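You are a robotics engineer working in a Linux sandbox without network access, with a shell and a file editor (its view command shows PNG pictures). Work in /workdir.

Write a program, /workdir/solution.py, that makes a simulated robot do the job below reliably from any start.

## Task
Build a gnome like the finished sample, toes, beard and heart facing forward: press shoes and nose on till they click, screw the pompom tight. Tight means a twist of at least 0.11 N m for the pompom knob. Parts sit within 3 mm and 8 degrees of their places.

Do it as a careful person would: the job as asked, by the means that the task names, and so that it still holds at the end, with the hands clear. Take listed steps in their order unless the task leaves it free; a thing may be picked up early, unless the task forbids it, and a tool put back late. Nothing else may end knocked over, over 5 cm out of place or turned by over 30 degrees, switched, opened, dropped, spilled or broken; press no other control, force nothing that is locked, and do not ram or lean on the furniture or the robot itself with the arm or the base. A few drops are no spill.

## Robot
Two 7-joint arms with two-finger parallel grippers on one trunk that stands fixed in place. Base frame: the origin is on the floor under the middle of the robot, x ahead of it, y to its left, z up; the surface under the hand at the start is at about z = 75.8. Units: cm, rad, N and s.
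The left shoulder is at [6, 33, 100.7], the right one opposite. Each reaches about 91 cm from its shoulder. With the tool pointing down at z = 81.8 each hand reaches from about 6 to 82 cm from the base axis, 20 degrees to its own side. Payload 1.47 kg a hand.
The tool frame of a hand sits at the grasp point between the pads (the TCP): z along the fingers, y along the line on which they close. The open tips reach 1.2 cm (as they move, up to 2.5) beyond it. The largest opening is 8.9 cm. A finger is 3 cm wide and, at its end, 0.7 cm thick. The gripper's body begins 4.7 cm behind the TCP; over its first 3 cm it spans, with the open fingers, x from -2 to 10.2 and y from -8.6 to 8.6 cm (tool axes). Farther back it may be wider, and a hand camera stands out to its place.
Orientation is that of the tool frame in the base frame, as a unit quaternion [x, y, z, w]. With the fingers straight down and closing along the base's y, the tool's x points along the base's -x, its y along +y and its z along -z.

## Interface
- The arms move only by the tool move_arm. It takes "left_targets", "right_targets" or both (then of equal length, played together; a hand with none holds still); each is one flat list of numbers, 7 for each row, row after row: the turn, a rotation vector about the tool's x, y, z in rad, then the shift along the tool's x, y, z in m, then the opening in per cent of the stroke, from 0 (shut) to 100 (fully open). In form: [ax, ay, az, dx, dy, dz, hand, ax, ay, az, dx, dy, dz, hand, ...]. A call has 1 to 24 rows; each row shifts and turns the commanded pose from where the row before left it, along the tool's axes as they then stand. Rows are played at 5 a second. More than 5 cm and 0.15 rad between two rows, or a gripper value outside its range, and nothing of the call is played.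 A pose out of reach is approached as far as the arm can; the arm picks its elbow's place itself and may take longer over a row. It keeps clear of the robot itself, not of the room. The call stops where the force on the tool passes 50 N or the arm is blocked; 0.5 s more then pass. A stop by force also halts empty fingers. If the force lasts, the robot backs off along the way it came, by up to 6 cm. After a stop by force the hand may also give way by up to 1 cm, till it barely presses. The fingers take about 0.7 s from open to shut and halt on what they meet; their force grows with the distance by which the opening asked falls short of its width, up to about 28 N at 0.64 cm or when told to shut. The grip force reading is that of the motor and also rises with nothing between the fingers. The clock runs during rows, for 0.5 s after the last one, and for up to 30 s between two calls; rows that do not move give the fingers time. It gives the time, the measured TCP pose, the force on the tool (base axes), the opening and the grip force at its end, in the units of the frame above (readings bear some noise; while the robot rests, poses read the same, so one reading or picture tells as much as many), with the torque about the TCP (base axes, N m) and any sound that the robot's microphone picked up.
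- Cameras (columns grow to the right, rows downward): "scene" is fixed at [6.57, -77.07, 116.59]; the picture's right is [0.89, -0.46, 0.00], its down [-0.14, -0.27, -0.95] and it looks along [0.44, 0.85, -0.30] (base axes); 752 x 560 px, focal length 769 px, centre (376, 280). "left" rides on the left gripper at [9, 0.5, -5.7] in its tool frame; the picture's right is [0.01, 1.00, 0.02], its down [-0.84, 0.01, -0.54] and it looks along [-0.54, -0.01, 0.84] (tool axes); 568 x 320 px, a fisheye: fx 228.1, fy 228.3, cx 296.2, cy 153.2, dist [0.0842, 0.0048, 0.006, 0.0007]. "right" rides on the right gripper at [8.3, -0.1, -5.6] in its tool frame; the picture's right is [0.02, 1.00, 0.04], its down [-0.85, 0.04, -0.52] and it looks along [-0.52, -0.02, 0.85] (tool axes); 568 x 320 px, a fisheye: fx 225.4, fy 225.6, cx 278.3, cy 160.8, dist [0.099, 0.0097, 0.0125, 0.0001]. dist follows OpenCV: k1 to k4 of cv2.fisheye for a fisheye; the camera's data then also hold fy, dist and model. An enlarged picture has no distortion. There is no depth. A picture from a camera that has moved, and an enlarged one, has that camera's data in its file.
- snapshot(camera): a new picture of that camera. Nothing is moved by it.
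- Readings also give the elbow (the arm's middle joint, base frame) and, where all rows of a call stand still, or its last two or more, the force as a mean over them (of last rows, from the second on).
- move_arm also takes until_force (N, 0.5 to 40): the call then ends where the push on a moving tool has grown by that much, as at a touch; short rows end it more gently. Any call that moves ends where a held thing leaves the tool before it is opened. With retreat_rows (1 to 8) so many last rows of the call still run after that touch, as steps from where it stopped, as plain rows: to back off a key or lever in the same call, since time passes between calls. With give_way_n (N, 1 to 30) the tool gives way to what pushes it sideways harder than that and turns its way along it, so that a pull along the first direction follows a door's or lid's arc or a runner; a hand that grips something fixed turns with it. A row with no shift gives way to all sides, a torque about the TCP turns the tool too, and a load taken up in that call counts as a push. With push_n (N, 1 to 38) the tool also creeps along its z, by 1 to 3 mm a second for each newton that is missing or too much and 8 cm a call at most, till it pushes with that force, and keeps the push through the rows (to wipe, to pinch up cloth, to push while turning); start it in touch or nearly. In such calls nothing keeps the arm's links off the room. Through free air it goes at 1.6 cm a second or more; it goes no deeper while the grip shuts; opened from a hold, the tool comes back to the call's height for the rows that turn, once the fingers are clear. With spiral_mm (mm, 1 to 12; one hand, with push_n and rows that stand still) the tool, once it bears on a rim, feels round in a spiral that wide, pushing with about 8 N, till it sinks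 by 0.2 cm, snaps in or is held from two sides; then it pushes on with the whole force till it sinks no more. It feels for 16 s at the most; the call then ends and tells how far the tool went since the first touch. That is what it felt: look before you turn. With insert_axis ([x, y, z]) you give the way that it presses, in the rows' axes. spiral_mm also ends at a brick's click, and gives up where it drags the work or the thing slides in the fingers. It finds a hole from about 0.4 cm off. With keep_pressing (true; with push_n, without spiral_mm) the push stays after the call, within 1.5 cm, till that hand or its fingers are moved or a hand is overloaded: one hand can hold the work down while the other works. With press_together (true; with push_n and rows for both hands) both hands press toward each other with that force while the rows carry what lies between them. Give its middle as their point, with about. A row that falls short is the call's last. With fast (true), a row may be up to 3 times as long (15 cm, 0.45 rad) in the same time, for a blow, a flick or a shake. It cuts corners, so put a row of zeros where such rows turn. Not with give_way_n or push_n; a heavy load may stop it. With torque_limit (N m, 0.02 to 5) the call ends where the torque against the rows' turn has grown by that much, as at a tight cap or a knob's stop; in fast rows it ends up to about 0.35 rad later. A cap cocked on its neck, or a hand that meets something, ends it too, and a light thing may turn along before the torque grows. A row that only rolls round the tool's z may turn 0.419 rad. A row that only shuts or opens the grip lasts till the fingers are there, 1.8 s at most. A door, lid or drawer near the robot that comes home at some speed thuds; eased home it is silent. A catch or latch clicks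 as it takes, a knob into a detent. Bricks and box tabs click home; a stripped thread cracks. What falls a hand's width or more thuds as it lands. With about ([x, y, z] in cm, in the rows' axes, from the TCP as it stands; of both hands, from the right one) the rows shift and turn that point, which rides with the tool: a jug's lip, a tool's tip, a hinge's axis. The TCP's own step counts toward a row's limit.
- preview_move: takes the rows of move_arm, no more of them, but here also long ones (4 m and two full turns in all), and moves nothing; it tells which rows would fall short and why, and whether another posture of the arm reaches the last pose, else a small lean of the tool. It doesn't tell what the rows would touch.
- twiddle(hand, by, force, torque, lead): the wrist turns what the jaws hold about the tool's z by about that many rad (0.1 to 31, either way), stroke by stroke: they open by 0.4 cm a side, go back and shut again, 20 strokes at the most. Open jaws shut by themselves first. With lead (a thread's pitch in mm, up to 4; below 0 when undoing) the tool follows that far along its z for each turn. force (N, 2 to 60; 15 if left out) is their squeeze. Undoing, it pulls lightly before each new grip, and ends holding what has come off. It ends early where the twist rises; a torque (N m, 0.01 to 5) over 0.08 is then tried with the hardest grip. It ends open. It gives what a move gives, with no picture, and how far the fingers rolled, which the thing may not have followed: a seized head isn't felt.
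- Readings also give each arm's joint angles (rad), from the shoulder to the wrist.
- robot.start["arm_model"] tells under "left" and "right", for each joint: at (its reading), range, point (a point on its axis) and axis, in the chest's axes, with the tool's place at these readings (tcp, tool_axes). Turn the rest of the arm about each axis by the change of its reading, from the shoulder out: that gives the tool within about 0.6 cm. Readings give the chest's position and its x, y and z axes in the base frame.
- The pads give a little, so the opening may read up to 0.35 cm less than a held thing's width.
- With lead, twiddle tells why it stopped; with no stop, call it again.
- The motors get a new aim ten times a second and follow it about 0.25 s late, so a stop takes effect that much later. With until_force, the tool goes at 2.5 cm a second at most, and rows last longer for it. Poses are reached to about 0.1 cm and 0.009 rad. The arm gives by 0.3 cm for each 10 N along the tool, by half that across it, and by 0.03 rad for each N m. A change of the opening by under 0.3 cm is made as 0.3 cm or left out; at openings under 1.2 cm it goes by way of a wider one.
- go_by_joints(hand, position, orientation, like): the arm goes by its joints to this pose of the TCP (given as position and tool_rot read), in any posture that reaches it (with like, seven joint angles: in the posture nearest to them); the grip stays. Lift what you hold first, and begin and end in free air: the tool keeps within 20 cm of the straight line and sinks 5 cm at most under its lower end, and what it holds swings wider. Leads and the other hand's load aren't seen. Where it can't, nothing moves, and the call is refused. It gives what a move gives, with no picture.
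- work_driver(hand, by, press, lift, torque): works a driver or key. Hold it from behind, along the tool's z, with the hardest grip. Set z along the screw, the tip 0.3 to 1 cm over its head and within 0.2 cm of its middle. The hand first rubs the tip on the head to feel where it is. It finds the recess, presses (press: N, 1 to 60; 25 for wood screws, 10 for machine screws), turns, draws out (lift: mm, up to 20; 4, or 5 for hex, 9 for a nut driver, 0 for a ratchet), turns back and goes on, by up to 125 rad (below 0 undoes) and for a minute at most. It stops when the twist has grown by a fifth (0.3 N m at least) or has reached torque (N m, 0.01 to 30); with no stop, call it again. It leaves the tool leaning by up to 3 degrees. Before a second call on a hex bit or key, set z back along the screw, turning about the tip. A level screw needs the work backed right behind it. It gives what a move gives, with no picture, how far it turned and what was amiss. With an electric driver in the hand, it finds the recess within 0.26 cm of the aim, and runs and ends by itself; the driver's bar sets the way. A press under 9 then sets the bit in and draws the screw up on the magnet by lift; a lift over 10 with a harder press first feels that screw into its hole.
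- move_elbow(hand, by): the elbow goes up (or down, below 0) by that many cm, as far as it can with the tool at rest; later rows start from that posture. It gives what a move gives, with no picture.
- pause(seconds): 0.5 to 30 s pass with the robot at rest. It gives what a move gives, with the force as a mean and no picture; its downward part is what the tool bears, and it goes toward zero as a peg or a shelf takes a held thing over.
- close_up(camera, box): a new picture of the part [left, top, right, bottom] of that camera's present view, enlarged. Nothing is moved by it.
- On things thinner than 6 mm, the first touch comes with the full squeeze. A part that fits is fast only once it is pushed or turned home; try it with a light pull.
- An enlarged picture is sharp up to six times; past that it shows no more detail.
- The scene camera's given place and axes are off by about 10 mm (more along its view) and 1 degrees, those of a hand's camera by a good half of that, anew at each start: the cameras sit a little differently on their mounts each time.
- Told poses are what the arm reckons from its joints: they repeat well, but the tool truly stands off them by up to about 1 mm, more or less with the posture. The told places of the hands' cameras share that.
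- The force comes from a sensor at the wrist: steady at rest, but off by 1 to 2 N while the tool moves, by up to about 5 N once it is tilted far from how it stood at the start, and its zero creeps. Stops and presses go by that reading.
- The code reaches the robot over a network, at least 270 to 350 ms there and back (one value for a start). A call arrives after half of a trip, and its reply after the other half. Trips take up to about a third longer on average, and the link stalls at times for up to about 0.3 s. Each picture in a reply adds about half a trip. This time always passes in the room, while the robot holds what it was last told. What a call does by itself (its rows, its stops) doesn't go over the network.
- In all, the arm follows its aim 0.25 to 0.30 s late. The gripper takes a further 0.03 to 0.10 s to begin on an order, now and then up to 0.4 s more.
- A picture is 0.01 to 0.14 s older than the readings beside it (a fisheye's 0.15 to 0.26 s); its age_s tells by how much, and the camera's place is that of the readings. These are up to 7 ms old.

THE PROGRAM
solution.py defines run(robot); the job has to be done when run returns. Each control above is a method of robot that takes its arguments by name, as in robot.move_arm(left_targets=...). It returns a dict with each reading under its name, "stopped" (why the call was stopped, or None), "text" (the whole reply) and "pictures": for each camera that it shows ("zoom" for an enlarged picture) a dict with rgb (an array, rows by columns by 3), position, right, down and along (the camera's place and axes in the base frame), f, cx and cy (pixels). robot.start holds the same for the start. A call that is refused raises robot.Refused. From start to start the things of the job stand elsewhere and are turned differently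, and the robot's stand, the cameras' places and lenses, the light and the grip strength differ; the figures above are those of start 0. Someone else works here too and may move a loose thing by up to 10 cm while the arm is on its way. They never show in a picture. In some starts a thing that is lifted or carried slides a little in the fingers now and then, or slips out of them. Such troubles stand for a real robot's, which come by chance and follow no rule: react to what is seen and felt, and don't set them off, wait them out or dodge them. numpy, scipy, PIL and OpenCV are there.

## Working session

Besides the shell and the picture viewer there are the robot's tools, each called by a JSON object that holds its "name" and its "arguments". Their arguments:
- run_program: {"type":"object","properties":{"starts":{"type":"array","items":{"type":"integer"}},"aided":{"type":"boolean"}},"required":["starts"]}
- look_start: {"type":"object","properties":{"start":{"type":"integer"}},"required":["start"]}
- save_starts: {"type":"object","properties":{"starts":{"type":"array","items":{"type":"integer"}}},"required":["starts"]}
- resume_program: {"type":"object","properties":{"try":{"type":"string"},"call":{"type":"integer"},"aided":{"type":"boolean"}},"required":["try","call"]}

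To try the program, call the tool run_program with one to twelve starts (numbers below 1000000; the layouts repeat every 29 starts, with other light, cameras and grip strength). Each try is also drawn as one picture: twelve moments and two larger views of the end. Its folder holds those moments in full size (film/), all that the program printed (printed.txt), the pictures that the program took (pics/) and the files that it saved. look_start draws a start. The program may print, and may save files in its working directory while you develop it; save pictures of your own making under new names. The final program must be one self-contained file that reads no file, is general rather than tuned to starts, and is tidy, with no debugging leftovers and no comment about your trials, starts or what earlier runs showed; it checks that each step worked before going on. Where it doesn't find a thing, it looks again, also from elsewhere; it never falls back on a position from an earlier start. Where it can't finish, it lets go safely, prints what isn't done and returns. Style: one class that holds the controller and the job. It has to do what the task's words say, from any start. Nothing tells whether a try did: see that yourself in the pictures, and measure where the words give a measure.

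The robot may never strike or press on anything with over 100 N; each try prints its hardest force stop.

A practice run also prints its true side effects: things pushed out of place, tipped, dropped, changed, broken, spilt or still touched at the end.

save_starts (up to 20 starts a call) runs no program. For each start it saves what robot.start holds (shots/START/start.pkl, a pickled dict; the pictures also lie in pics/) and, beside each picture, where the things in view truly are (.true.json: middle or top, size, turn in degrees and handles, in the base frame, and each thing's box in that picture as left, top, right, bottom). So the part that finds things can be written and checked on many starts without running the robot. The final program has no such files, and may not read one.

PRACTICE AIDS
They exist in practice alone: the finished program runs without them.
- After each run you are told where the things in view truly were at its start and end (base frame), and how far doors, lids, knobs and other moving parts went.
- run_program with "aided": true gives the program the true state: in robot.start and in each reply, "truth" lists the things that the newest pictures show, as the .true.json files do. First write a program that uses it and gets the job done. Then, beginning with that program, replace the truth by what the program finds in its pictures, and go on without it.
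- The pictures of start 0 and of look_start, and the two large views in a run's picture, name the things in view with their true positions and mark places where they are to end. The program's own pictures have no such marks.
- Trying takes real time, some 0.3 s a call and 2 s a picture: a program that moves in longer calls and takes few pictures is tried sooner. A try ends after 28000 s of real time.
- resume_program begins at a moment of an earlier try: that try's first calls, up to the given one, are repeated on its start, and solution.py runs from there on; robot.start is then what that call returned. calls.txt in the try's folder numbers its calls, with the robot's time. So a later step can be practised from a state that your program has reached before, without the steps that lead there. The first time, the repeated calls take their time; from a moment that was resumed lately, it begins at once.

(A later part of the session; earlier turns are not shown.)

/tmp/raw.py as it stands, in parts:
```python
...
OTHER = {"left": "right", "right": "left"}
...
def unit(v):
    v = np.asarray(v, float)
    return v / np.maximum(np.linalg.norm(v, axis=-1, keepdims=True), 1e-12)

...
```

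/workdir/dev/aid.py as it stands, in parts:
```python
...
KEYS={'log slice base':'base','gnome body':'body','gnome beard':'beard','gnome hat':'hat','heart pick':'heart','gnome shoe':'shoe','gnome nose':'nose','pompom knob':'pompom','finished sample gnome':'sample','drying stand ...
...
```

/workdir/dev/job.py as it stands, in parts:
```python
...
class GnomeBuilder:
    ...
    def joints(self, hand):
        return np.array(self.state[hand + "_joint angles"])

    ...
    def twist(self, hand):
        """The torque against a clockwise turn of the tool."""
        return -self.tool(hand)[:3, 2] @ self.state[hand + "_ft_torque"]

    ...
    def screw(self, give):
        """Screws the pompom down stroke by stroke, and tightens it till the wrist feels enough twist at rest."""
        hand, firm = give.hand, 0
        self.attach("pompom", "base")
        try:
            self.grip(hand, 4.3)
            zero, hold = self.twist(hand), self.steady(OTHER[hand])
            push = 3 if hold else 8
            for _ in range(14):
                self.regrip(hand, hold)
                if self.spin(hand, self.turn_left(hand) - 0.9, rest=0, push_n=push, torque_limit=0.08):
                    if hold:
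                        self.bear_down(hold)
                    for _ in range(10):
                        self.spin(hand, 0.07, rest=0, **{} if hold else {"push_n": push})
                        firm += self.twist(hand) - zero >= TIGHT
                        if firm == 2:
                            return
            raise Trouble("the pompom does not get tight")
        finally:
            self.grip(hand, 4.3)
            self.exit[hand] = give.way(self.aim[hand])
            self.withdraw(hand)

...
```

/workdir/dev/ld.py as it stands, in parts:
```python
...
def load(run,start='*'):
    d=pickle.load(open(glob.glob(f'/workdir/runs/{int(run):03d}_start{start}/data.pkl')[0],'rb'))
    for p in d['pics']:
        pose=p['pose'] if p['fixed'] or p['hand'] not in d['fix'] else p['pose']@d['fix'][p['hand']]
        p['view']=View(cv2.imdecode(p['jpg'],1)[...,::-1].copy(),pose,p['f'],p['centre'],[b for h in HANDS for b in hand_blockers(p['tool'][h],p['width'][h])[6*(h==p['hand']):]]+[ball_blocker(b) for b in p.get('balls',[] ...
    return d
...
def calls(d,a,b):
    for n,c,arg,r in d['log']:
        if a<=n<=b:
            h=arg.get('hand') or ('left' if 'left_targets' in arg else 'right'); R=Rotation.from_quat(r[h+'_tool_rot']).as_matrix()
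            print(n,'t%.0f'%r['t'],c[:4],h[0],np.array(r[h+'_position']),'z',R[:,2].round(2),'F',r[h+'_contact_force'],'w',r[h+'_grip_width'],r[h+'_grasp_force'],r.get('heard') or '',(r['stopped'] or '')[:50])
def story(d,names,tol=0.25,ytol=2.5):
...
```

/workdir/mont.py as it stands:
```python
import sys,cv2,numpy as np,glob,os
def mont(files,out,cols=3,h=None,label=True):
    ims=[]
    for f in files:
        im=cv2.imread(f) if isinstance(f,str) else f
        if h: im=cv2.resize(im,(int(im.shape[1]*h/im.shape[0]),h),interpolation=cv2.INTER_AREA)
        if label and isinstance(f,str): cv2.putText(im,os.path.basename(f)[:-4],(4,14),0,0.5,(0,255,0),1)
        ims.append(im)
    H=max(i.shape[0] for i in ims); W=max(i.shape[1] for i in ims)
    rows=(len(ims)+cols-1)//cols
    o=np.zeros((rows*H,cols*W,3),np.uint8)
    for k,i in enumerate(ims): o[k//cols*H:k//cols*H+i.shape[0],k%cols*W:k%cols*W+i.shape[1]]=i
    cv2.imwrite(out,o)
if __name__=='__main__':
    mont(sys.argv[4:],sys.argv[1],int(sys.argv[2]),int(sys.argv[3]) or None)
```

```bash
cd /workdir/dev && cat > t_scr2.py <<'EOF'
exec(open('ld.py').read())
rows=[]
for f in sorted(glob.glob('/workdir/runs/0[34][0-9]_start*/data.pkl')):
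    run,s=f.split('/')[3].split('_start')
    if int(run) not in (32,33,34,38,39,43): continue
    d=pickle.load(open(f,'rb')); S=[(n,a,r) for n,c,a,r in d['log'] if 'torque_limit' in a]
    if not S: continue
    S=S[:1+next((k for k,x in enumerate(S) if x[2]['stopped']),99)]
    n0,a,r=S[0]; h='left' if 'left_targets' in a else 'right'; o=OTHER[h]; n1=S[-1][0]
    R=Rotation.from_quat(r[o+'_tool_rot']).as_matrix()
    def yaws(P):
        for p in P:
            T={KEYS.get(t['name']):t for t in p['truth'] or [] if 'size' in t}
            if {'base','beard','heart'}<=set(T): return np.array([T[k]['yaw'] for k in('base','beard','heart')])
        return np.full(3,np.nan)
    dy=(yaws([p for p in d['pics'] if int(p['tag'][1:])>n1])-yaws([p for p in d['pics'] if int(p['tag'][1:])<n0][::-1])+180)%360-180
    bears=sum(n0<int(l.split()[0][1:])<n1 for l in open(f.replace('data.pkl','log.txt')) if '-- bear' in l)
    L=[(n,a,r) for n,c,a,r in d['log'] if n0<=n<n1]
    j=[np.linalg.norm(np.subtract(y[2][o+'_contact_force'],x[2][o+'_contact_force'])) for x,y in zip(L,L[1:]) if h+'_targets' in x[1] and h+'_targets' in y[1] and x[2][h+'_grip_width']>4 and y[2][h+'_grip_width']>4]
    tw=[-Rotation.from_quat(r[h+'_tool_rot']).as_matrix()[:,2]@r[h+'_ft_torque'] for n,a,r in S]
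    last={n:r for n,c,a,r in d['log']}; tot=sum(abs(r[h+'_joint angles'][6]-last[n-1][h+'_joint angles'][6]) for n,a,r in S)
    p=np.array(r[o+'_position']); sh=np.array([6,33*(1 if o=='left' else -1)]); rad_=unit(p[:2]-sh)
    rows.append((np.mean(j),'%s %s %s tilt %3.0f out %5.2f reach %.0f q5 %5.2f q6 %.2f F %2.0f bears %d jit %.1f rad %.0f tw %.2f drift %s'%(run[1:],s,o[0],np.degrees(np.arcsin(-R[2,0])),R[:2,2]@rad_,np.linalg.norm(p[:2]-sh),*r[o+'_joint angles'][4:6],r[o+'_contact_force'][2],bears,np.mean(j),tot,np.median(tw),np.r_[dy[0],dy[1:]-dy[0]].round())))
for _,t in sorted(rows): print(t)
EOF
OMP_NUM_THREADS=1 python t_scr2.py
```

```text
32 310 l tilt -45 out  0.10 reach 49 q5  0.89 q6 1.00 F 17 bears 0 jit 0.4 rad 36 tw 0.02 drift [0. 0. 2.]
32 316 l tilt -45 out  0.23 reach 66 q5  0.82 q6 0.97 F  1 bears 0 jit nan rad 1 tw 0.04 drift [ 6. -1.  3.]
43 429 r tilt -45 out -0.15 reach 55 q5  0.64 q6 1.32 F 20 bears 0 jit 0.1 rad 37 tw 0.01 drift [ 1.  0. -3.]
43 432 l tilt -45 out  0.05 reach 68 q5  0.66 q6 1.29 F 18 bears 0 jit 0.2 rad 38 tw 0.02 drift [ 2.  0. -3.]
33 350 l tilt -46 out  0.08 reach 58 q5  0.81 q6 1.09 F 16 bears 0 jit 0.2 rad 37 tw 0.01 drift [-1.  0.  2.]
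43 439 l tilt -45 out  0.06 reach 68 q5  0.69 q6 1.28 F 14 bears 0 jit 0.2 rad 35 tw 0.04 drift [-1.  1.  5.]
38 393 l tilt -45 out -0.00 reach 51 q5  0.78 q6 1.13 F 16 bears 0 jit 0.2 rad 37 tw 0.00 drift [1. 1. 2.]
43 430 l tilt -45 out  0.03 reach 61 q5  0.77 q6 1.21 F 16 bears 0 jit 0.2 rad 38 tw 0.01 drift [ 5. -1.  1.]
39 428 l tilt -45 out  0.08 reach 65 q5  0.74 q6 1.19 F 17 bears 0 jit 0.2 rad 36 tw 0.03 drift [0. 0. 0.]
43 437 l tilt -45 out  0.06 reach 58 q5  0.80 q6 1.10 F 16 bears 0 jit 0.2 rad 37 tw 0.01 drift [-1.  0.  7.]
32 318 l tilt -45 out  0.01 reach 57 q5  0.76 q6 1.15 F 17 bears 0 jit 0.2 rad 36 tw 0.00 drift [4. 0. 1.]
32 346 r tilt -45 out -0.00 reach 49 q5  0.79 q6 1.13 F 18 bears 0 jit 0.2 rad 38 tw -0.00 drift [ 2. -1. -5.]
38 388 l tilt -46 out  0.38 reach 73 q5  0.87 q6 0.81 F 17 bears 0 jit 0.2 rad 36 tw 0.02 drift [-1.  0. -2.]
39 427 l tilt -45 out -0.11 reach 53 q5  0.66 q6 1.24 F 19 bears 0 jit 0.2 rad 38 tw -0.01 drift [0. 0. 3.]
33 347 l tilt -45 out  0.04 reach 57 q5  0.78 q6 1.12 F 16 bears 0 jit 0.2 rad 36 tw 0.01 drift [0. 0. 0.]
34 345 r tilt -46 out  0.22 reach 48 q5  1.06 q6 0.92 F 19 bears 0 jit 0.2 rad 36 tw 0.05 drift [1. 0. 2.]
38 390 l tilt -45 out -0.10 reach 64 q5  0.63 q6 1.44 F 17 bears 0 jit 0.2 rad 36 tw -0.01 drift [4. 0. 0.]
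38 391 r tilt -45 out  0.03 reach 44 q5  0.84 q6 1.05 F 20 bears 0 jit 0.2 rad 36 tw 0.03 drift [1. 0. 0.]
43 431 l tilt -45 out  0.03 reach 65 q5  0.68 q6 1.26 F 16 bears 0 jit 0.2 rad 38 tw 0.01 drift [ 8. -1.  1.]
34 351 l tilt -46 out  0.33 reach 53 q5  1.17 q6 0.79 F 18 bears 0 jit 0.2 rad 37 tw 0.02 drift [ 0.  0. -8.]
43 438 l tilt -45 out  0.17 reach 59 q5  0.87 q6 0.99 F 15 bears 0 jit 0.3 rad 37 tw 0.02 drift [ 1. -1. -1.]
34 352 l tilt -46 out  0.22 reach 67 q5  0.83 q6 1.00 F 18 bears 0 jit 0.3 rad 35 tw 0.02 drift [ 3. -1.  2.]
39 423 r tilt -46 out -0.04 reach 54 q5  0.73 q6 1.21 F 20 bears 0 jit 0.3 rad 36 tw 0.01 drift [10.  0.  2.]
39 426 l tilt -45 out  0.12 reach 49 q5  0.92 q6 0.99 F 18 bears 0 jit 0.3 rad 36 tw 0.02 drift [ 1. -1. -2.]
43 436 l tilt -45 out -0.01 reach 65 q5  0.69 q6 1.30 F 18 bears 0 jit 0.3 rad 37 tw 0.03 drift [ 1. -1.  4.]
43 433 l tilt -45 out -0.10 reach 59 q5  0.64 q6 1.34 F 14 bears 0 jit 0.3 rad 38 tw -0.00 drift [ 0. -1. -2.]
34 357 l tilt -45 out  0.03 reach 63 q5  0.71 q6 1.20 F 19 bears 0 jit 0.3 rad 36 tw 0.03 drift [ 1. -1.  1.]
38 384 l tilt -45 out  0.09 reach 53 q5  0.86 q6 1.04 F 16 bears 0 jit 0.3 rad 36 tw 0.03 drift [-1. -1.  2.]
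38 387 r tilt -46 out  0.71 reach 67 q5  0.37 q6 -0.33 F 18 bears 0 jit 0.3 rad 36 tw 0.01 drift [ 1. -1.  5.]
39 412 r tilt -46 out  0.36 reach 38 q5  1.29 q6 0.82 F 20 bears 0 jit 0.3 rad 37 tw 0.03 drift [ 5. -1. -5.]
39 414 l tilt -45 out  0.20 reach 72 q5  0.74 q6 1.10 F 16 bears 0 jit 0.3 rad 36 tw 0.00 drift [-1.  1. -1.]
39 411 l tilt -45 out -0.07 reach 61 q5  0.68 q6 1.32 F 19 bears 0 jit 0.3 rad 37 tw 0.03 drift [ 0.  0. -2.]
38 382 l tilt -46 out  0.29 reach 57 q5  1.06 q6 0.85 F 16 bears 0 jit 0.3 rad 37 tw -0.01 drift [ 1.  0. -3.]
43 435 r tilt -46 out  0.01 reach 57 q5  0.76 q6 1.16 F 17 bears 0 jit 0.3 rad 36 tw 0.01 drift [-1.  0. -5.]
39 424 l tilt -46 out  0.12 reach 52 q5  0.90 q6 0.99 F 20 bears 1 jit 0.3 rad 37 tw 0.01 drift [ 3.  0. -6.]
34 348 l tilt -45 out -0.06 reach 61 q5  0.65 q6 1.31 F 20 bears 0 jit 0.4 rad 36 tw 0.03 drift [ 0.  0. -1.]
32 344 l tilt -46 out  0.08 reach 65 q5  0.72 q6 1.19 F 19 bears 0 jit 0.4 rad 38 tw 0.02 drift [ 0. -1. -4.]
38 383 r tilt -45 out -0.21 reach 43 q5  0.63 q6 1.26 F 21 bears 0 jit 0.4 rad 36 tw 0.03 drift [ 0.  0. -3.]
38 389 r tilt -45 out  0.18 reach 56 q5  0.93 q6 0.94 F 16 bears 4 jit 1.9 rad 36 tw 0.01 drift [-15. -12.  -6.]
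43 447 r tilt -45 out  0.01 reach 58 q5  0.74 q6 1.16 F 20 bears 8 jit 2.8 rad 36 tw -0.03 drift [  2. -12.  -9.]
38 385 l tilt -46 out  0.39 reach 66 q5  1.03 q6 0.72 F 18 bears 8 jit 5.7 rad 36 tw 0.02 drift [ -3. -30. -11.]
numpy/_core/fromnumeric.py:3860: RuntimeWarning: Mean of empty slice.
  return _methods._mean(a, axis=axis, dtype=dtype,
numpy/_core/_methods.py:144: RuntimeWarning: invalid value encountered in scalar divide
  ret = ret.dtype.type(ret / rcount)
```

```bash
cd /workdir; wc -l dev/{core,vis,geo,det,job,run}.py
```

```text
   238 dev/core.py
   191 dev/vis.py
   155 dev/geo.py
   141 dev/det.py
  1177 dev/job.py
     3 dev/run.py
  1905 total
```

```bash
cd /workdir/dev; grep -n "    def \|^class \|^def " job.py
```

```text
20:def cheapest(reaches):
23:def holds(grasps, hands=HANDS):
27:def host(name):
31:class Trouble(Exception):
34:class OutOfReach(Trouble):
37:class Lost(Trouble):
40:class Moved(Trouble):
43:class Refusal(Trouble):
46:class GnomeBuilder:
49:    def __init__(self, robot):
67:    def tool(self, hand):
70:    def joints(self, hand):
73:    def width(self, hand):
76:    def force(self, hand):
79:    def twist(self, hand):
83:    def pads(self, hand):
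87:    def pose(self, name):
93:    def attach(self, name, parent, pose=None):
98:    def missing(self):
101:    def family(self, name):
105:    def load(self, hand):
109:    def others(self, *names):
112:    def pieces(self, names, origin=None):
116:    def solids(self, names):
120:    def surface(self, names, origin=None):
125:    def obstacles(self, *without):
129:    def seat(self, name):
132:    def seated(self, name):
138:    def height(self, name):
142:    def engaged(self, name):
149:    def fallen(self, name):
152:    def on_stand(self, name):
155:    def holding(self, name, pose):
161:    def call(self, control, **arguments):
170:    def check_grips(self):
179:    def play(self, hand, rows, goal, rest=1, **options):
196:    def move(self, hand, goal, step=2.5, **options):
204:    def settle(self, hand, goal):
214:    def glide(self, hand, goal):
220:    def feed(self, hand, goal, limit, step=0.2, depth=np.inf):
232:    def ease(self, hand):
236:    def grip(self, hand, opening):
241:    def posed(self, hand, joints):
247:    def body_gap(self, hand, balls):
253:    def clearance(self, hand, joints, tree):
261:    def clear_to(self, hand, goal):
267:    def route(self, hand, goal):
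273:        def clear(way, margin):
295:    def travel(self, hand, goal, posture=None):
310:    def hop(self, hand, pose, joints):
324:    def withdraw(self, hand):
334:    def park(self, hand):
344:    def blockers(self, hand):
350:    def picture(self, hand, middle, half):
356:    def look(self, hand, points, margin):
369:    def look_twice(self, hand, name):
381:    def look_together(self, hand, points, margin):
389:    def watch(self, hand, names, points, headings, elevation=40):
408:    def post_watcher(self, name):
422:    def covered(self, views, *names):
428:    def refine(self, name, views, spread, about, swell=0.0, guesses=()):
437:    def turned_round(self, name, views):
443:    def measure(self, name, views):
459:    def glance(self, hand):
468:    def check_hold(self, name, fresh=False, views=()):
484:    def sight(self, name):
498:    def overlook(self, hand, x, y, heading, slant, roll):
510:    def tour(self, hand, ahead):
523:    def identify(self, name, views):
536:    def examine(self, name, point):
550:    def search(self, name, views, tried):
562:    def confirm(self, name, views, enough=0.0):
569:    def recover(self, name, views, tried):
579:    def survey(self):
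609:    def run_cost(self, hand, lows, highs, opening, tree):
633:    def extend(self, reaches, poses, way, tree, spare=FULL):
647:    def to_rest(self, name, reaches, pose):
652:    def to_seat(self, name, reaches):
660:    def takes(self, name, grasps, hands=HANDS):
667:    def level_takes(self, name):
672:    def spots(self, spacing):
678:    def open_spots(self, name):
688:    def rests(self, name):
702:    def plan_rest(self, name, takes):
718:    def plan_righting(self, name, takes):
738:    def seat_cost(self, name):
743:    def plan_base(self, name):
760:    def meeting(self, take, fetches, spots, lying):
788:    def plan_meeting(self):
798:    def plan_push(self, name, hand):
814:    def grasp(self, name, take):
838:    def leaving(self, name, way):
842:    def release(self, name, parent, way):
849:    def let_go(self, hand, way):
855:    def bring(self, name, give):
863:    def set_down(self, name, put):
882:    def insert(self, name, give):
904:    def lower(self, name, give):
915:    def square(self, name):
925:    def lay_back(self, hold):
933:    def push_home(self, name, hand):
950:    def press(self, name, give):
965:    def steady(self, hand):
976:    def bear_down(self, hold):
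984:    def turn_left(self, hand):
988:    def spin(self, hand, angle, **options):
994:    def regrip(self, hand, hold):
1008:    def screw(self, give):
1034:    def inspect(self, name):
1051:    def judge(self, name, views):
1068:    def make_way(self, name):
1078:    def stand_up(self, name):
1092:    def install(self, name):
1123:    def put_away(self, name, wary):
1134:    def clear_hands(self, wary=False):
1145:    def give_up(self):
1156:    def build(self):
```

```bash
cd /workdir/dev; sed -n 1,350p job.py
```

```text
# ---- the job

LEVER = np.array([55, 55, 35, 45, 25, 28, 12])  # how far a rad of each joint moves the hand
LEAN_BACK = np.array([0, -0.3, 0, 0, 0, 0, 0])
# x from the mat's edge, y, heading, slant and roll of the views over one half of the table
TOUR = [(-20, 36, -45, 30, 0), (-22, 12, 35, 42, 0), (-11, 2, 100, 10, 10), (-13, 12, 165, 0, 0),
        (8, 10, 180, 5, -15), (8, 34, 200, 8, 15), (-14, 38, 190, 0, 0), (-8, 28, 265, 22, -10)]
THINGS = ("base", "sample", "hat", "body", "beard", "heart", "pompom", "nose", "shoe1", "shoe2", "stand")
CLICKING = {"shoe1", "shoe2", "nose"}
FEELING = [yawed(137.5 * k) @ (0.095 * k ** 0.5, 0, 0) for k in range(14)]  # a spiral of small offsets
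TIGHT = 0.16  # N m, with a margin over the 0.11 asked for
REFITS = 5
OFF_HEART = backed(4.5)
OFF_SEAT = backed(7)
OFF_TABLE = backed(5, 3)
ON_BACK = [frame(rotation=turn([0, -rad(pitch), 0])) @ frame((2.8, 0, -rim)) for pitch, rim in ((65, 0.2), (90, 1.3))]
UPRIGHT = {"beard": (0.6, 0, 0.8), "heart": (-1, 0, 0)}
Reach = namedtuple("Reach", "cost hand grasp pose way joints before", defaults=[None] * 4)

def cheapest(reaches):
    return min(reaches, key=lambda reach: reach.cost, default=None)

def holds(grasps, hands=HANDS):
    """Each grasp by each hand, as reaches to go on from."""
    return [Reach(grasp.cost, hand, grasp) for hand in hands for grasp in grasps]

def host(name):
    """What the part is fitted to."""
    return "beard" if name == "nose" else "base"

class Trouble(Exception):
    """A step did not go as planned."""

class OutOfReach(Trouble):
    """An arm did not get to where it was sent."""

class Lost(Trouble):
    """A thing is nowhere to be seen."""

class Moved(Trouble):
    """A thing is not where it was."""

class Refusal(Trouble):
    """The robot refused a call."""

class GnomeBuilder:
    """Keeps track of the things, moves the arms and builds the gnome."""

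    def __init__(self, robot):
        self.robot, self.state = robot, robot.start
        self.arm = {hand: read_arm(robot.start, hand) for hand in HANDS}
        self.aim = {hand: self.tool(hand) for hand in HANDS}
        self.exit = dict(self.aim)
        self.opening = dict.fromkeys(HANDS, FULL)
        self.lens = {hand: robot.start["pictures"][hand] for hand in HANDS}
        self.mount = {hand: inverse(self.tool(hand)) @ told_pose(self.lens[hand]) for hand in HANDS}
        self.fix, self.edge, self.chance = {}, {}, np.random.default_rng(0)
        self.table = self.floor = TABLE
        self.parent = dict.fromkeys(THINGS)
        self.local, self.taken = dict.fromkeys(THINGS, NOWHERE), {}
        self.clutter, self.bench, self.watcher = np.zeros((0, 3)), None, None
        self.faults, self.surveyed, self.snags = Counter(), False, {hand: [] for hand in HANDS}
        self.swell, self.clicks, self.clicked, self.done = {}, 0, set(), set()

    # ---- what is where

    def tool(self, hand):
        return frame(self.state[hand + "_position"], Rotation.from_quat(self.state[hand + "_tool_rot"]).as_matrix())

    def joints(self, hand):
        return np.array(self.state[hand + "_joint angles"])

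    def width(self, hand):
        return self.state[hand + "_grip_width"]

    def force(self, hand):
        return np.array(self.state[hand + "_contact_force"])

    def twist(self, hand):
        """The torque against a clockwise turn of the tool."""
        return -self.tool(hand)[:3, 2] @ self.state[hand + "_ft_torque"]

    def pads(self, hand):
        """The tool's frame, moved to where the fingers hold things."""
        return self.tool(hand) @ frame((0, 0, fingertip(self.width(hand)) - 0.8))

    def pose(self, name):
        """The pose of a thing or a hand; None stands for the base frame."""
        if name is None or name in HANDS:
            return self.tool(name) if name else np.eye(4)
        return self.pose(self.parent[name]) @ self.local[name]

    def attach(self, name, parent, pose=None):
        """Notes that the thing rides on that thing or hand, or lies free."""
        self.local[name] = inverse(self.pose(parent)) @ (self.pose(name) if pose is None else pose)
        self.parent[name] = parent

    def missing(self):
        return [name for name in THINGS if kind(name) in LOOKS and self.parent[name] is None and np.allclose(self.local[name], NOWHERE)]

    def family(self, name):
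        """The thing and all that rides on it."""
        return [name] + [member for child in THINGS if self.parent[child] == name for member in self.family(child)]

    def load(self, hand):
        """What the hand holds."""
        return self.family(hand)[1:]

    def others(self, *names):
        return [thing for thing in THINGS if not any(thing in self.family(name) for name in names)]

    def pieces(self, names, origin=None):
        back = inverse(self.pose(origin))
        return [moved(piece, back @ self.pose(name)) for name in names for piece in SHAPES[kind(name)]]

    def solids(self, names):
        """The things as convex pieces, with the bulk that their outlines leave out."""
        return self.pieces(names) + [moved(piece, self.pose(name)) for name in names for piece in BULK.get(name, [])]

    def surface(self, names, origin=None):
        """Points all over the things."""
        back = inverse(self.pose(origin))
        return np.vstack([np.zeros((0, 3))] + [carry(back @ self.pose(name), SKINS[kind(name)]) for name in names])

    def obstacles(self, *without):
        """A search tree of all that is on the table but these things."""
        return cKDTree(np.vstack([self.clutter, self.surface(self.others(*without))]))

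    def seat(self, name):
        return self.pose(host(name)) @ SEATS[name]

    def seated(self, name):
        """The right pose for the part that is nearest to its present one."""
        off, period = inverse(self.seat(name)) @ self.pose(name), 360 / SYMMETRY[kind(name)]
        yaw = yaw_of(off) if period < 90 else period * round(yaw_of(off) / period)
        return self.seat(name) @ frame(rotation=yawed(yaw))

    def height(self, name):
        """How far the part is short of its seat."""
        return (inverse(self.seat(name)) @ self.pose(name))[2, 3]

    def engaged(self, name):
        """Whether the part is on its peg or rod, or in its hole."""
        if name not in SEATS:
            return False
        x, y, height = (inverse(self.seat(name)) @ self.pose(name))[:3, 3]
        return np.hypot(x, y) < 0.7 and -1 < height < ENTRIES[kind(name)] - 0.3

    def fallen(self, name):
        return self.parent[name] is None and kind(name) in ROLLING_GRASPS and self.pose(name)[2, 2] < 0.94

    def on_stand(self, name):
        return name == "beard" and self.parent[name] is None and self.pose(name)[2, 3] > self.table + 6

    def holding(self, name, pose):
        """The tool pose that brings the held part to that pose."""
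        return pose @ inverse(self.local[name])

    # ---- moving

    def call(self, control, **arguments):
        """Calls a control, counts the clicks and tells why it stopped, if it did."""
        try:
            self.state = getattr(self.robot, control)(**arguments)
        except self.robot.Refused as refusal:
            raise Refusal(refusal)
        self.clicks += "snap" in str(self.state.get("heard"))
        return self.state["stopped"]

    def check_grips(self):
        """Notices a part that has slipped out."""
        for hand in HANDS:
            told = "(%s hand): the held thing left" % hand in str(self.state["stopped"])
            if self.load(hand) and (told or self.width(hand) < 0.25):
                name = self.load(hand)[0]
                self.attach(name, None, NOWHERE)
                raise Trouble("the %s slipped out" % kind(name))

    def play(self, hand, rows, goal, rest=1, **options):
        """Plays rows that lead to the goal; tells whether a limit among the options ended them."""
        rows, stopped = [[*row, 100 * self.opening[hand] / FULL] for row in rows + [[0] * 6] * rest], None
        while rows and not stopped:
            stopped = self.call("move_arm", **{hand + "_targets": np.ravel(rows[:24]).tolist()}, **options)
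            del rows[:24]
        short = np.linalg.norm((goal - self.tool(hand))[:3, 3]) > 0.8 + 0.15 * np.linalg.norm(self.force(hand))
        self.aim[hand] = self.tool(hand) if stopped or short or "push_n" in options else goal
        if stopped:
            self.aim[OTHER[hand]] = self.tool(OTHER[hand])
        self.check_grips()
        if short and not stopped:
            self.snags[hand].append(self.joints(hand))
        if (stopped or short) and not options:
            raise Trouble(stopped) if stopped else OutOfReach("the %s arm falls short" % hand)
        return bool(stopped or short)

    def move(self, hand, goal, step=2.5, **options):
        """A straight move of the tool."""
        begin = self.aim[hand]
        shift, twist = (goal - begin)[:3, 3] @ begin[:3, :3], turn_of(begin[:3, :3].T @ goal[:3, :3])
        count = int(np.ceil(max(np.linalg.norm(shift) / step, np.linalg.norm(twist) / 0.12, 1e-6)))
        rows = [[*twist / count, *shift / count / 100 @ turn(twist * k / count)] for k in range(count)]
        return self.play(hand, rows, goal, **options)

    def settle(self, hand, goal):
        """Moves to the goal and works off what the joints fall short by, at the held part if there is one."""
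        point = self.local[self.load(hand)[0]][:3, 3] if self.load(hand) else np.zeros(3)
        self.glide(hand, goal)
        for _ in range(3):
            miss = carry(goal, point) - carry(self.tool(hand), point)
            if np.linalg.norm(miss) < 0.06:
                break
            self.move(hand, shifted(self.aim[hand], 0.7 * miss))

    def glide(self, hand, goal):
        """A straight move that gives up when the hand keeps meeting something."""
        if all(self.move(hand, goal, step=1, rest=0, until_force=limit) for limit in (8, 8, 11, 15)):
            self.snags[hand].append(self.joints(hand))
            raise Trouble("something is in the %s hand's way" % hand)

    def feed(self, hand, goal, limit, step=0.2, depth=np.inf):
        """Steps toward the goal, giving way sideways, up to that push or depth or a click; gives the push."""
        begin, start, zero, clicks = self.aim[hand], self.tool(hand), self.force(hand), self.clicks
        way, aside = (goal - begin)[:3, 3], np.zeros(3)
        for share in np.linspace(0, 1, 2 + int(np.linalg.norm(way) / step))[1:]:
            self.move(hand, shifted(begin, share * way + aside), rest=0)
            push = (zero - self.force(hand)) @ unit(way)
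            if push > limit or self.clicks > clicks or (start - self.tool(hand))[2, 3] > depth:
                break
            aside = np.clip(aside + 0.025 * (self.force(hand) - zero + push * unit(way)), -0.4, 0.4)
        return push

    def ease(self, hand):
        """Stops pushing."""
        self.move(hand, frame(self.tool(hand)[:3, 3], self.aim[hand][:3, :3]))

    def grip(self, hand, opening):
        self.opening[hand] = min(opening, FULL)
        self.play(hand, [], self.aim[hand])
        return self.width(hand)

    def posed(self, hand, joints):
        """The tool's poses in these postures, with the hand (7) and the arm as rough balls."""
        tools, points, axes = forward(self.arm[hand], joints)
        links = arm_balls(tools, points, axes, self.arm[hand].side)
        return tools, np.concatenate([place_balls(tools, ROUGH_HAND), links], 1)

    def body_gap(self, hand, balls):
        """The least gap from the posed arm to the other arm, and from its hand to its own upper arm."""
        neighbour = self.posed(OTHER[hand], self.joints(OTHER[hand]))[1][0]
        neighbour[19:22, 3] += 5.5
        return np.minimum(ball_gap(balls, neighbour), ball_gap(balls[:, :7], balls[:, 19:]))

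    def clearance(self, hand, joints, tree):
        """The least gap between the arm, with what it holds, and all else, in each posture."""
        tools, balls = self.posed(hand, joints)
        load = thinned(self.surface(self.load(hand), hand), 1.0)
        fine = np.vstack([*hand_balls(round(self.width(hand), 1)), np.c_[load, np.full(len(load), 0.3)]])
        outer = np.concatenate([place_balls(tools, fine), balls[:, 7:19]], 1)
        return np.minimum(room(outer, tree, self.floor), self.body_gap(hand, balls))

    def clear_to(self, hand, goal):
        """Whether the short straight way to the goal is free and within reach."""
        (joints,), (reached,) = solve_joints(self.arm[hand], goal[None], [self.joints(hand)], 12)
        gaps = self.clearance(hand, np.linspace(self.joints(hand), joints, 4), self.obstacles(hand))
        return reached and comfort(self.arm[hand], joints) > 0.03 and gaps.min() > min(gaps[0] - 0.2, 1.2)

    def route(self, hand, goal):
        """Joint-space way points to the goal posture that keep clear of everything."""
        arm, here, tree = self.arm[hand], self.joints(hand), self.obstacles(hand)
        ends = np.array([here, goal])
        gaps = self.clearance(hand, ends, tree) - 0.3

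        def clear(way, margin):
            path = np.vstack([np.linspace(a, b, 2 + int(np.abs((b - a) * LEVER).sum() / margin)) for a, b in zip(way, way[1:])])
            gone = np.cumsum(np.r_[0, np.abs(np.diff(path, axis=0) * LEVER).sum(1)]) * margin / 50
            need = np.minimum(np.minimum(gaps[0] + gone, gaps[1] + gone[-1] - gone), margin)
            return all((self.clearance(hand, path[::skip], tree) >= need[::skip]).all() for skip in (12, 4, 1))

        lifted = solve_joints(arm, backed(6, 10)(forward(arm, ends)[0]), ends, 8)[0]
        low = np.maximum(arm.low + 0.1, [-9, -1.05, -9, -9, -9, -9, -9])
        for near, margin in ((ends, 2.5), (lifted, 2.5), (lifted, 1.2)):
            ways = []
            for scale in np.linspace(0.15, 1.1, 400):
                vias = near + self.chance.uniform(0, 0.35, (2, 1)) * (near[::-1] - near)
                vias += scale * self.chance.normal(LEAN_BACK, 0.2, (2, 7))
                ways.append([here, *np.clip(vias, low, arm.high - 0.1), goal])
            places = forward(arm, np.vstack(ways))[0][:, :3, 3].reshape(-1, 4, 3)
            lengths = np.linalg.norm(np.diff(places, axis=1), axis=2)
            lengths += 0.3 * np.linalg.norm(np.diff(ways, axis=1) * LEVER, axis=2)
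            for way in [ends] + [ways[k] for k in lengths.sum(1).argsort()]:
                if clear(way, margin):
                    return way
        raise Trouble("no clear way for the %s arm" % hand)

    def travel(self, hand, goal, posture=None):
        """Goes through free air to the goal, in a posture like the given one; short legs keep the arm on its route."""
        arm, self.watcher = self.arm[hand], None
        solved = posture_for(arm, goal[None]) if posture is None else solve_joints(arm, goal[None], [posture], 15)
        (posture,), (reached,) = solved
        if not reached:
            raise Trouble("out of the %s arm's reach" % hand)
        way = self.route(hand, posture)
        hops = [q for a, b in zip(way, way[1:]) for q in np.linspace(a, b, 2 + int(max(np.abs(b - a) @ LEVER / 90, *np.abs(b - a))))[1:]]
        for pose, joints in zip([*forward(arm, np.array(hops))[0][:-1], goal], hops):
            try:
                self.hop(hand, pose, joints)
            finally:
                self.exit[hand] = self.aim[hand]

    def hop(self, hand, pose, joints):
        """One leg of a route; where the robot will not go by its joints, the hand feels its way along the same line."""
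        try:
            stopped = self.call("go_by_joints", hand=hand, position=pose[:3, 3].tolist(), like=joints.tolist(),
                                orientation=Rotation.from_matrix(pose[:3, :3]).as_quat().tolist())
        except Refusal:
            for via in [*forward(self.arm[hand], np.linspace(self.joints(hand), joints, 5)[1:-1])[0], pose]:
                self.glide(hand, via)
            return
        self.aim[hand] = self.tool(hand) if stopped else pose
        self.check_grips()
        if stopped:
            raise Trouble(stopped)

    def withdraw(self, hand):
        """Takes the hand back to free air the way it came."""
        try:
            if np.linalg.norm((self.aim[hand] - self.tool(hand))[:3, 3]) > 0.5:
                self.ease(hand)
            if not np.allclose(self.aim[hand], self.exit[hand]):
                self.move(hand, self.exit[hand], step=1.2, rest=0)
        except OutOfReach:
            self.exit[hand] = self.aim[hand]

    def park(self, hand):
        """Takes the hand high and to its own side."""
        side = self.arm[hand].side
        rest = frame([30, 44 * side, self.table + 36], pointing(-90 * side))
        self.withdraw(hand)
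        if np.linalg.norm(self.tool(hand) - rest) > 2:
            self.travel(hand, rest)

    # ---- looking

    def blockers(self, hand):
        """What of the robot may hide something from the hand's camera."""
        other = OTHER[hand]
        links = map(ball_blocker, self.posed(other, self.joints(other))[1][0, 7:20])
        return [*hand_blockers(self.tool(hand), self.width(hand))[6:], *hand_blockers(self.tool(other), self.width(other)), *links]

    def picture(self, hand, middle, half):
```

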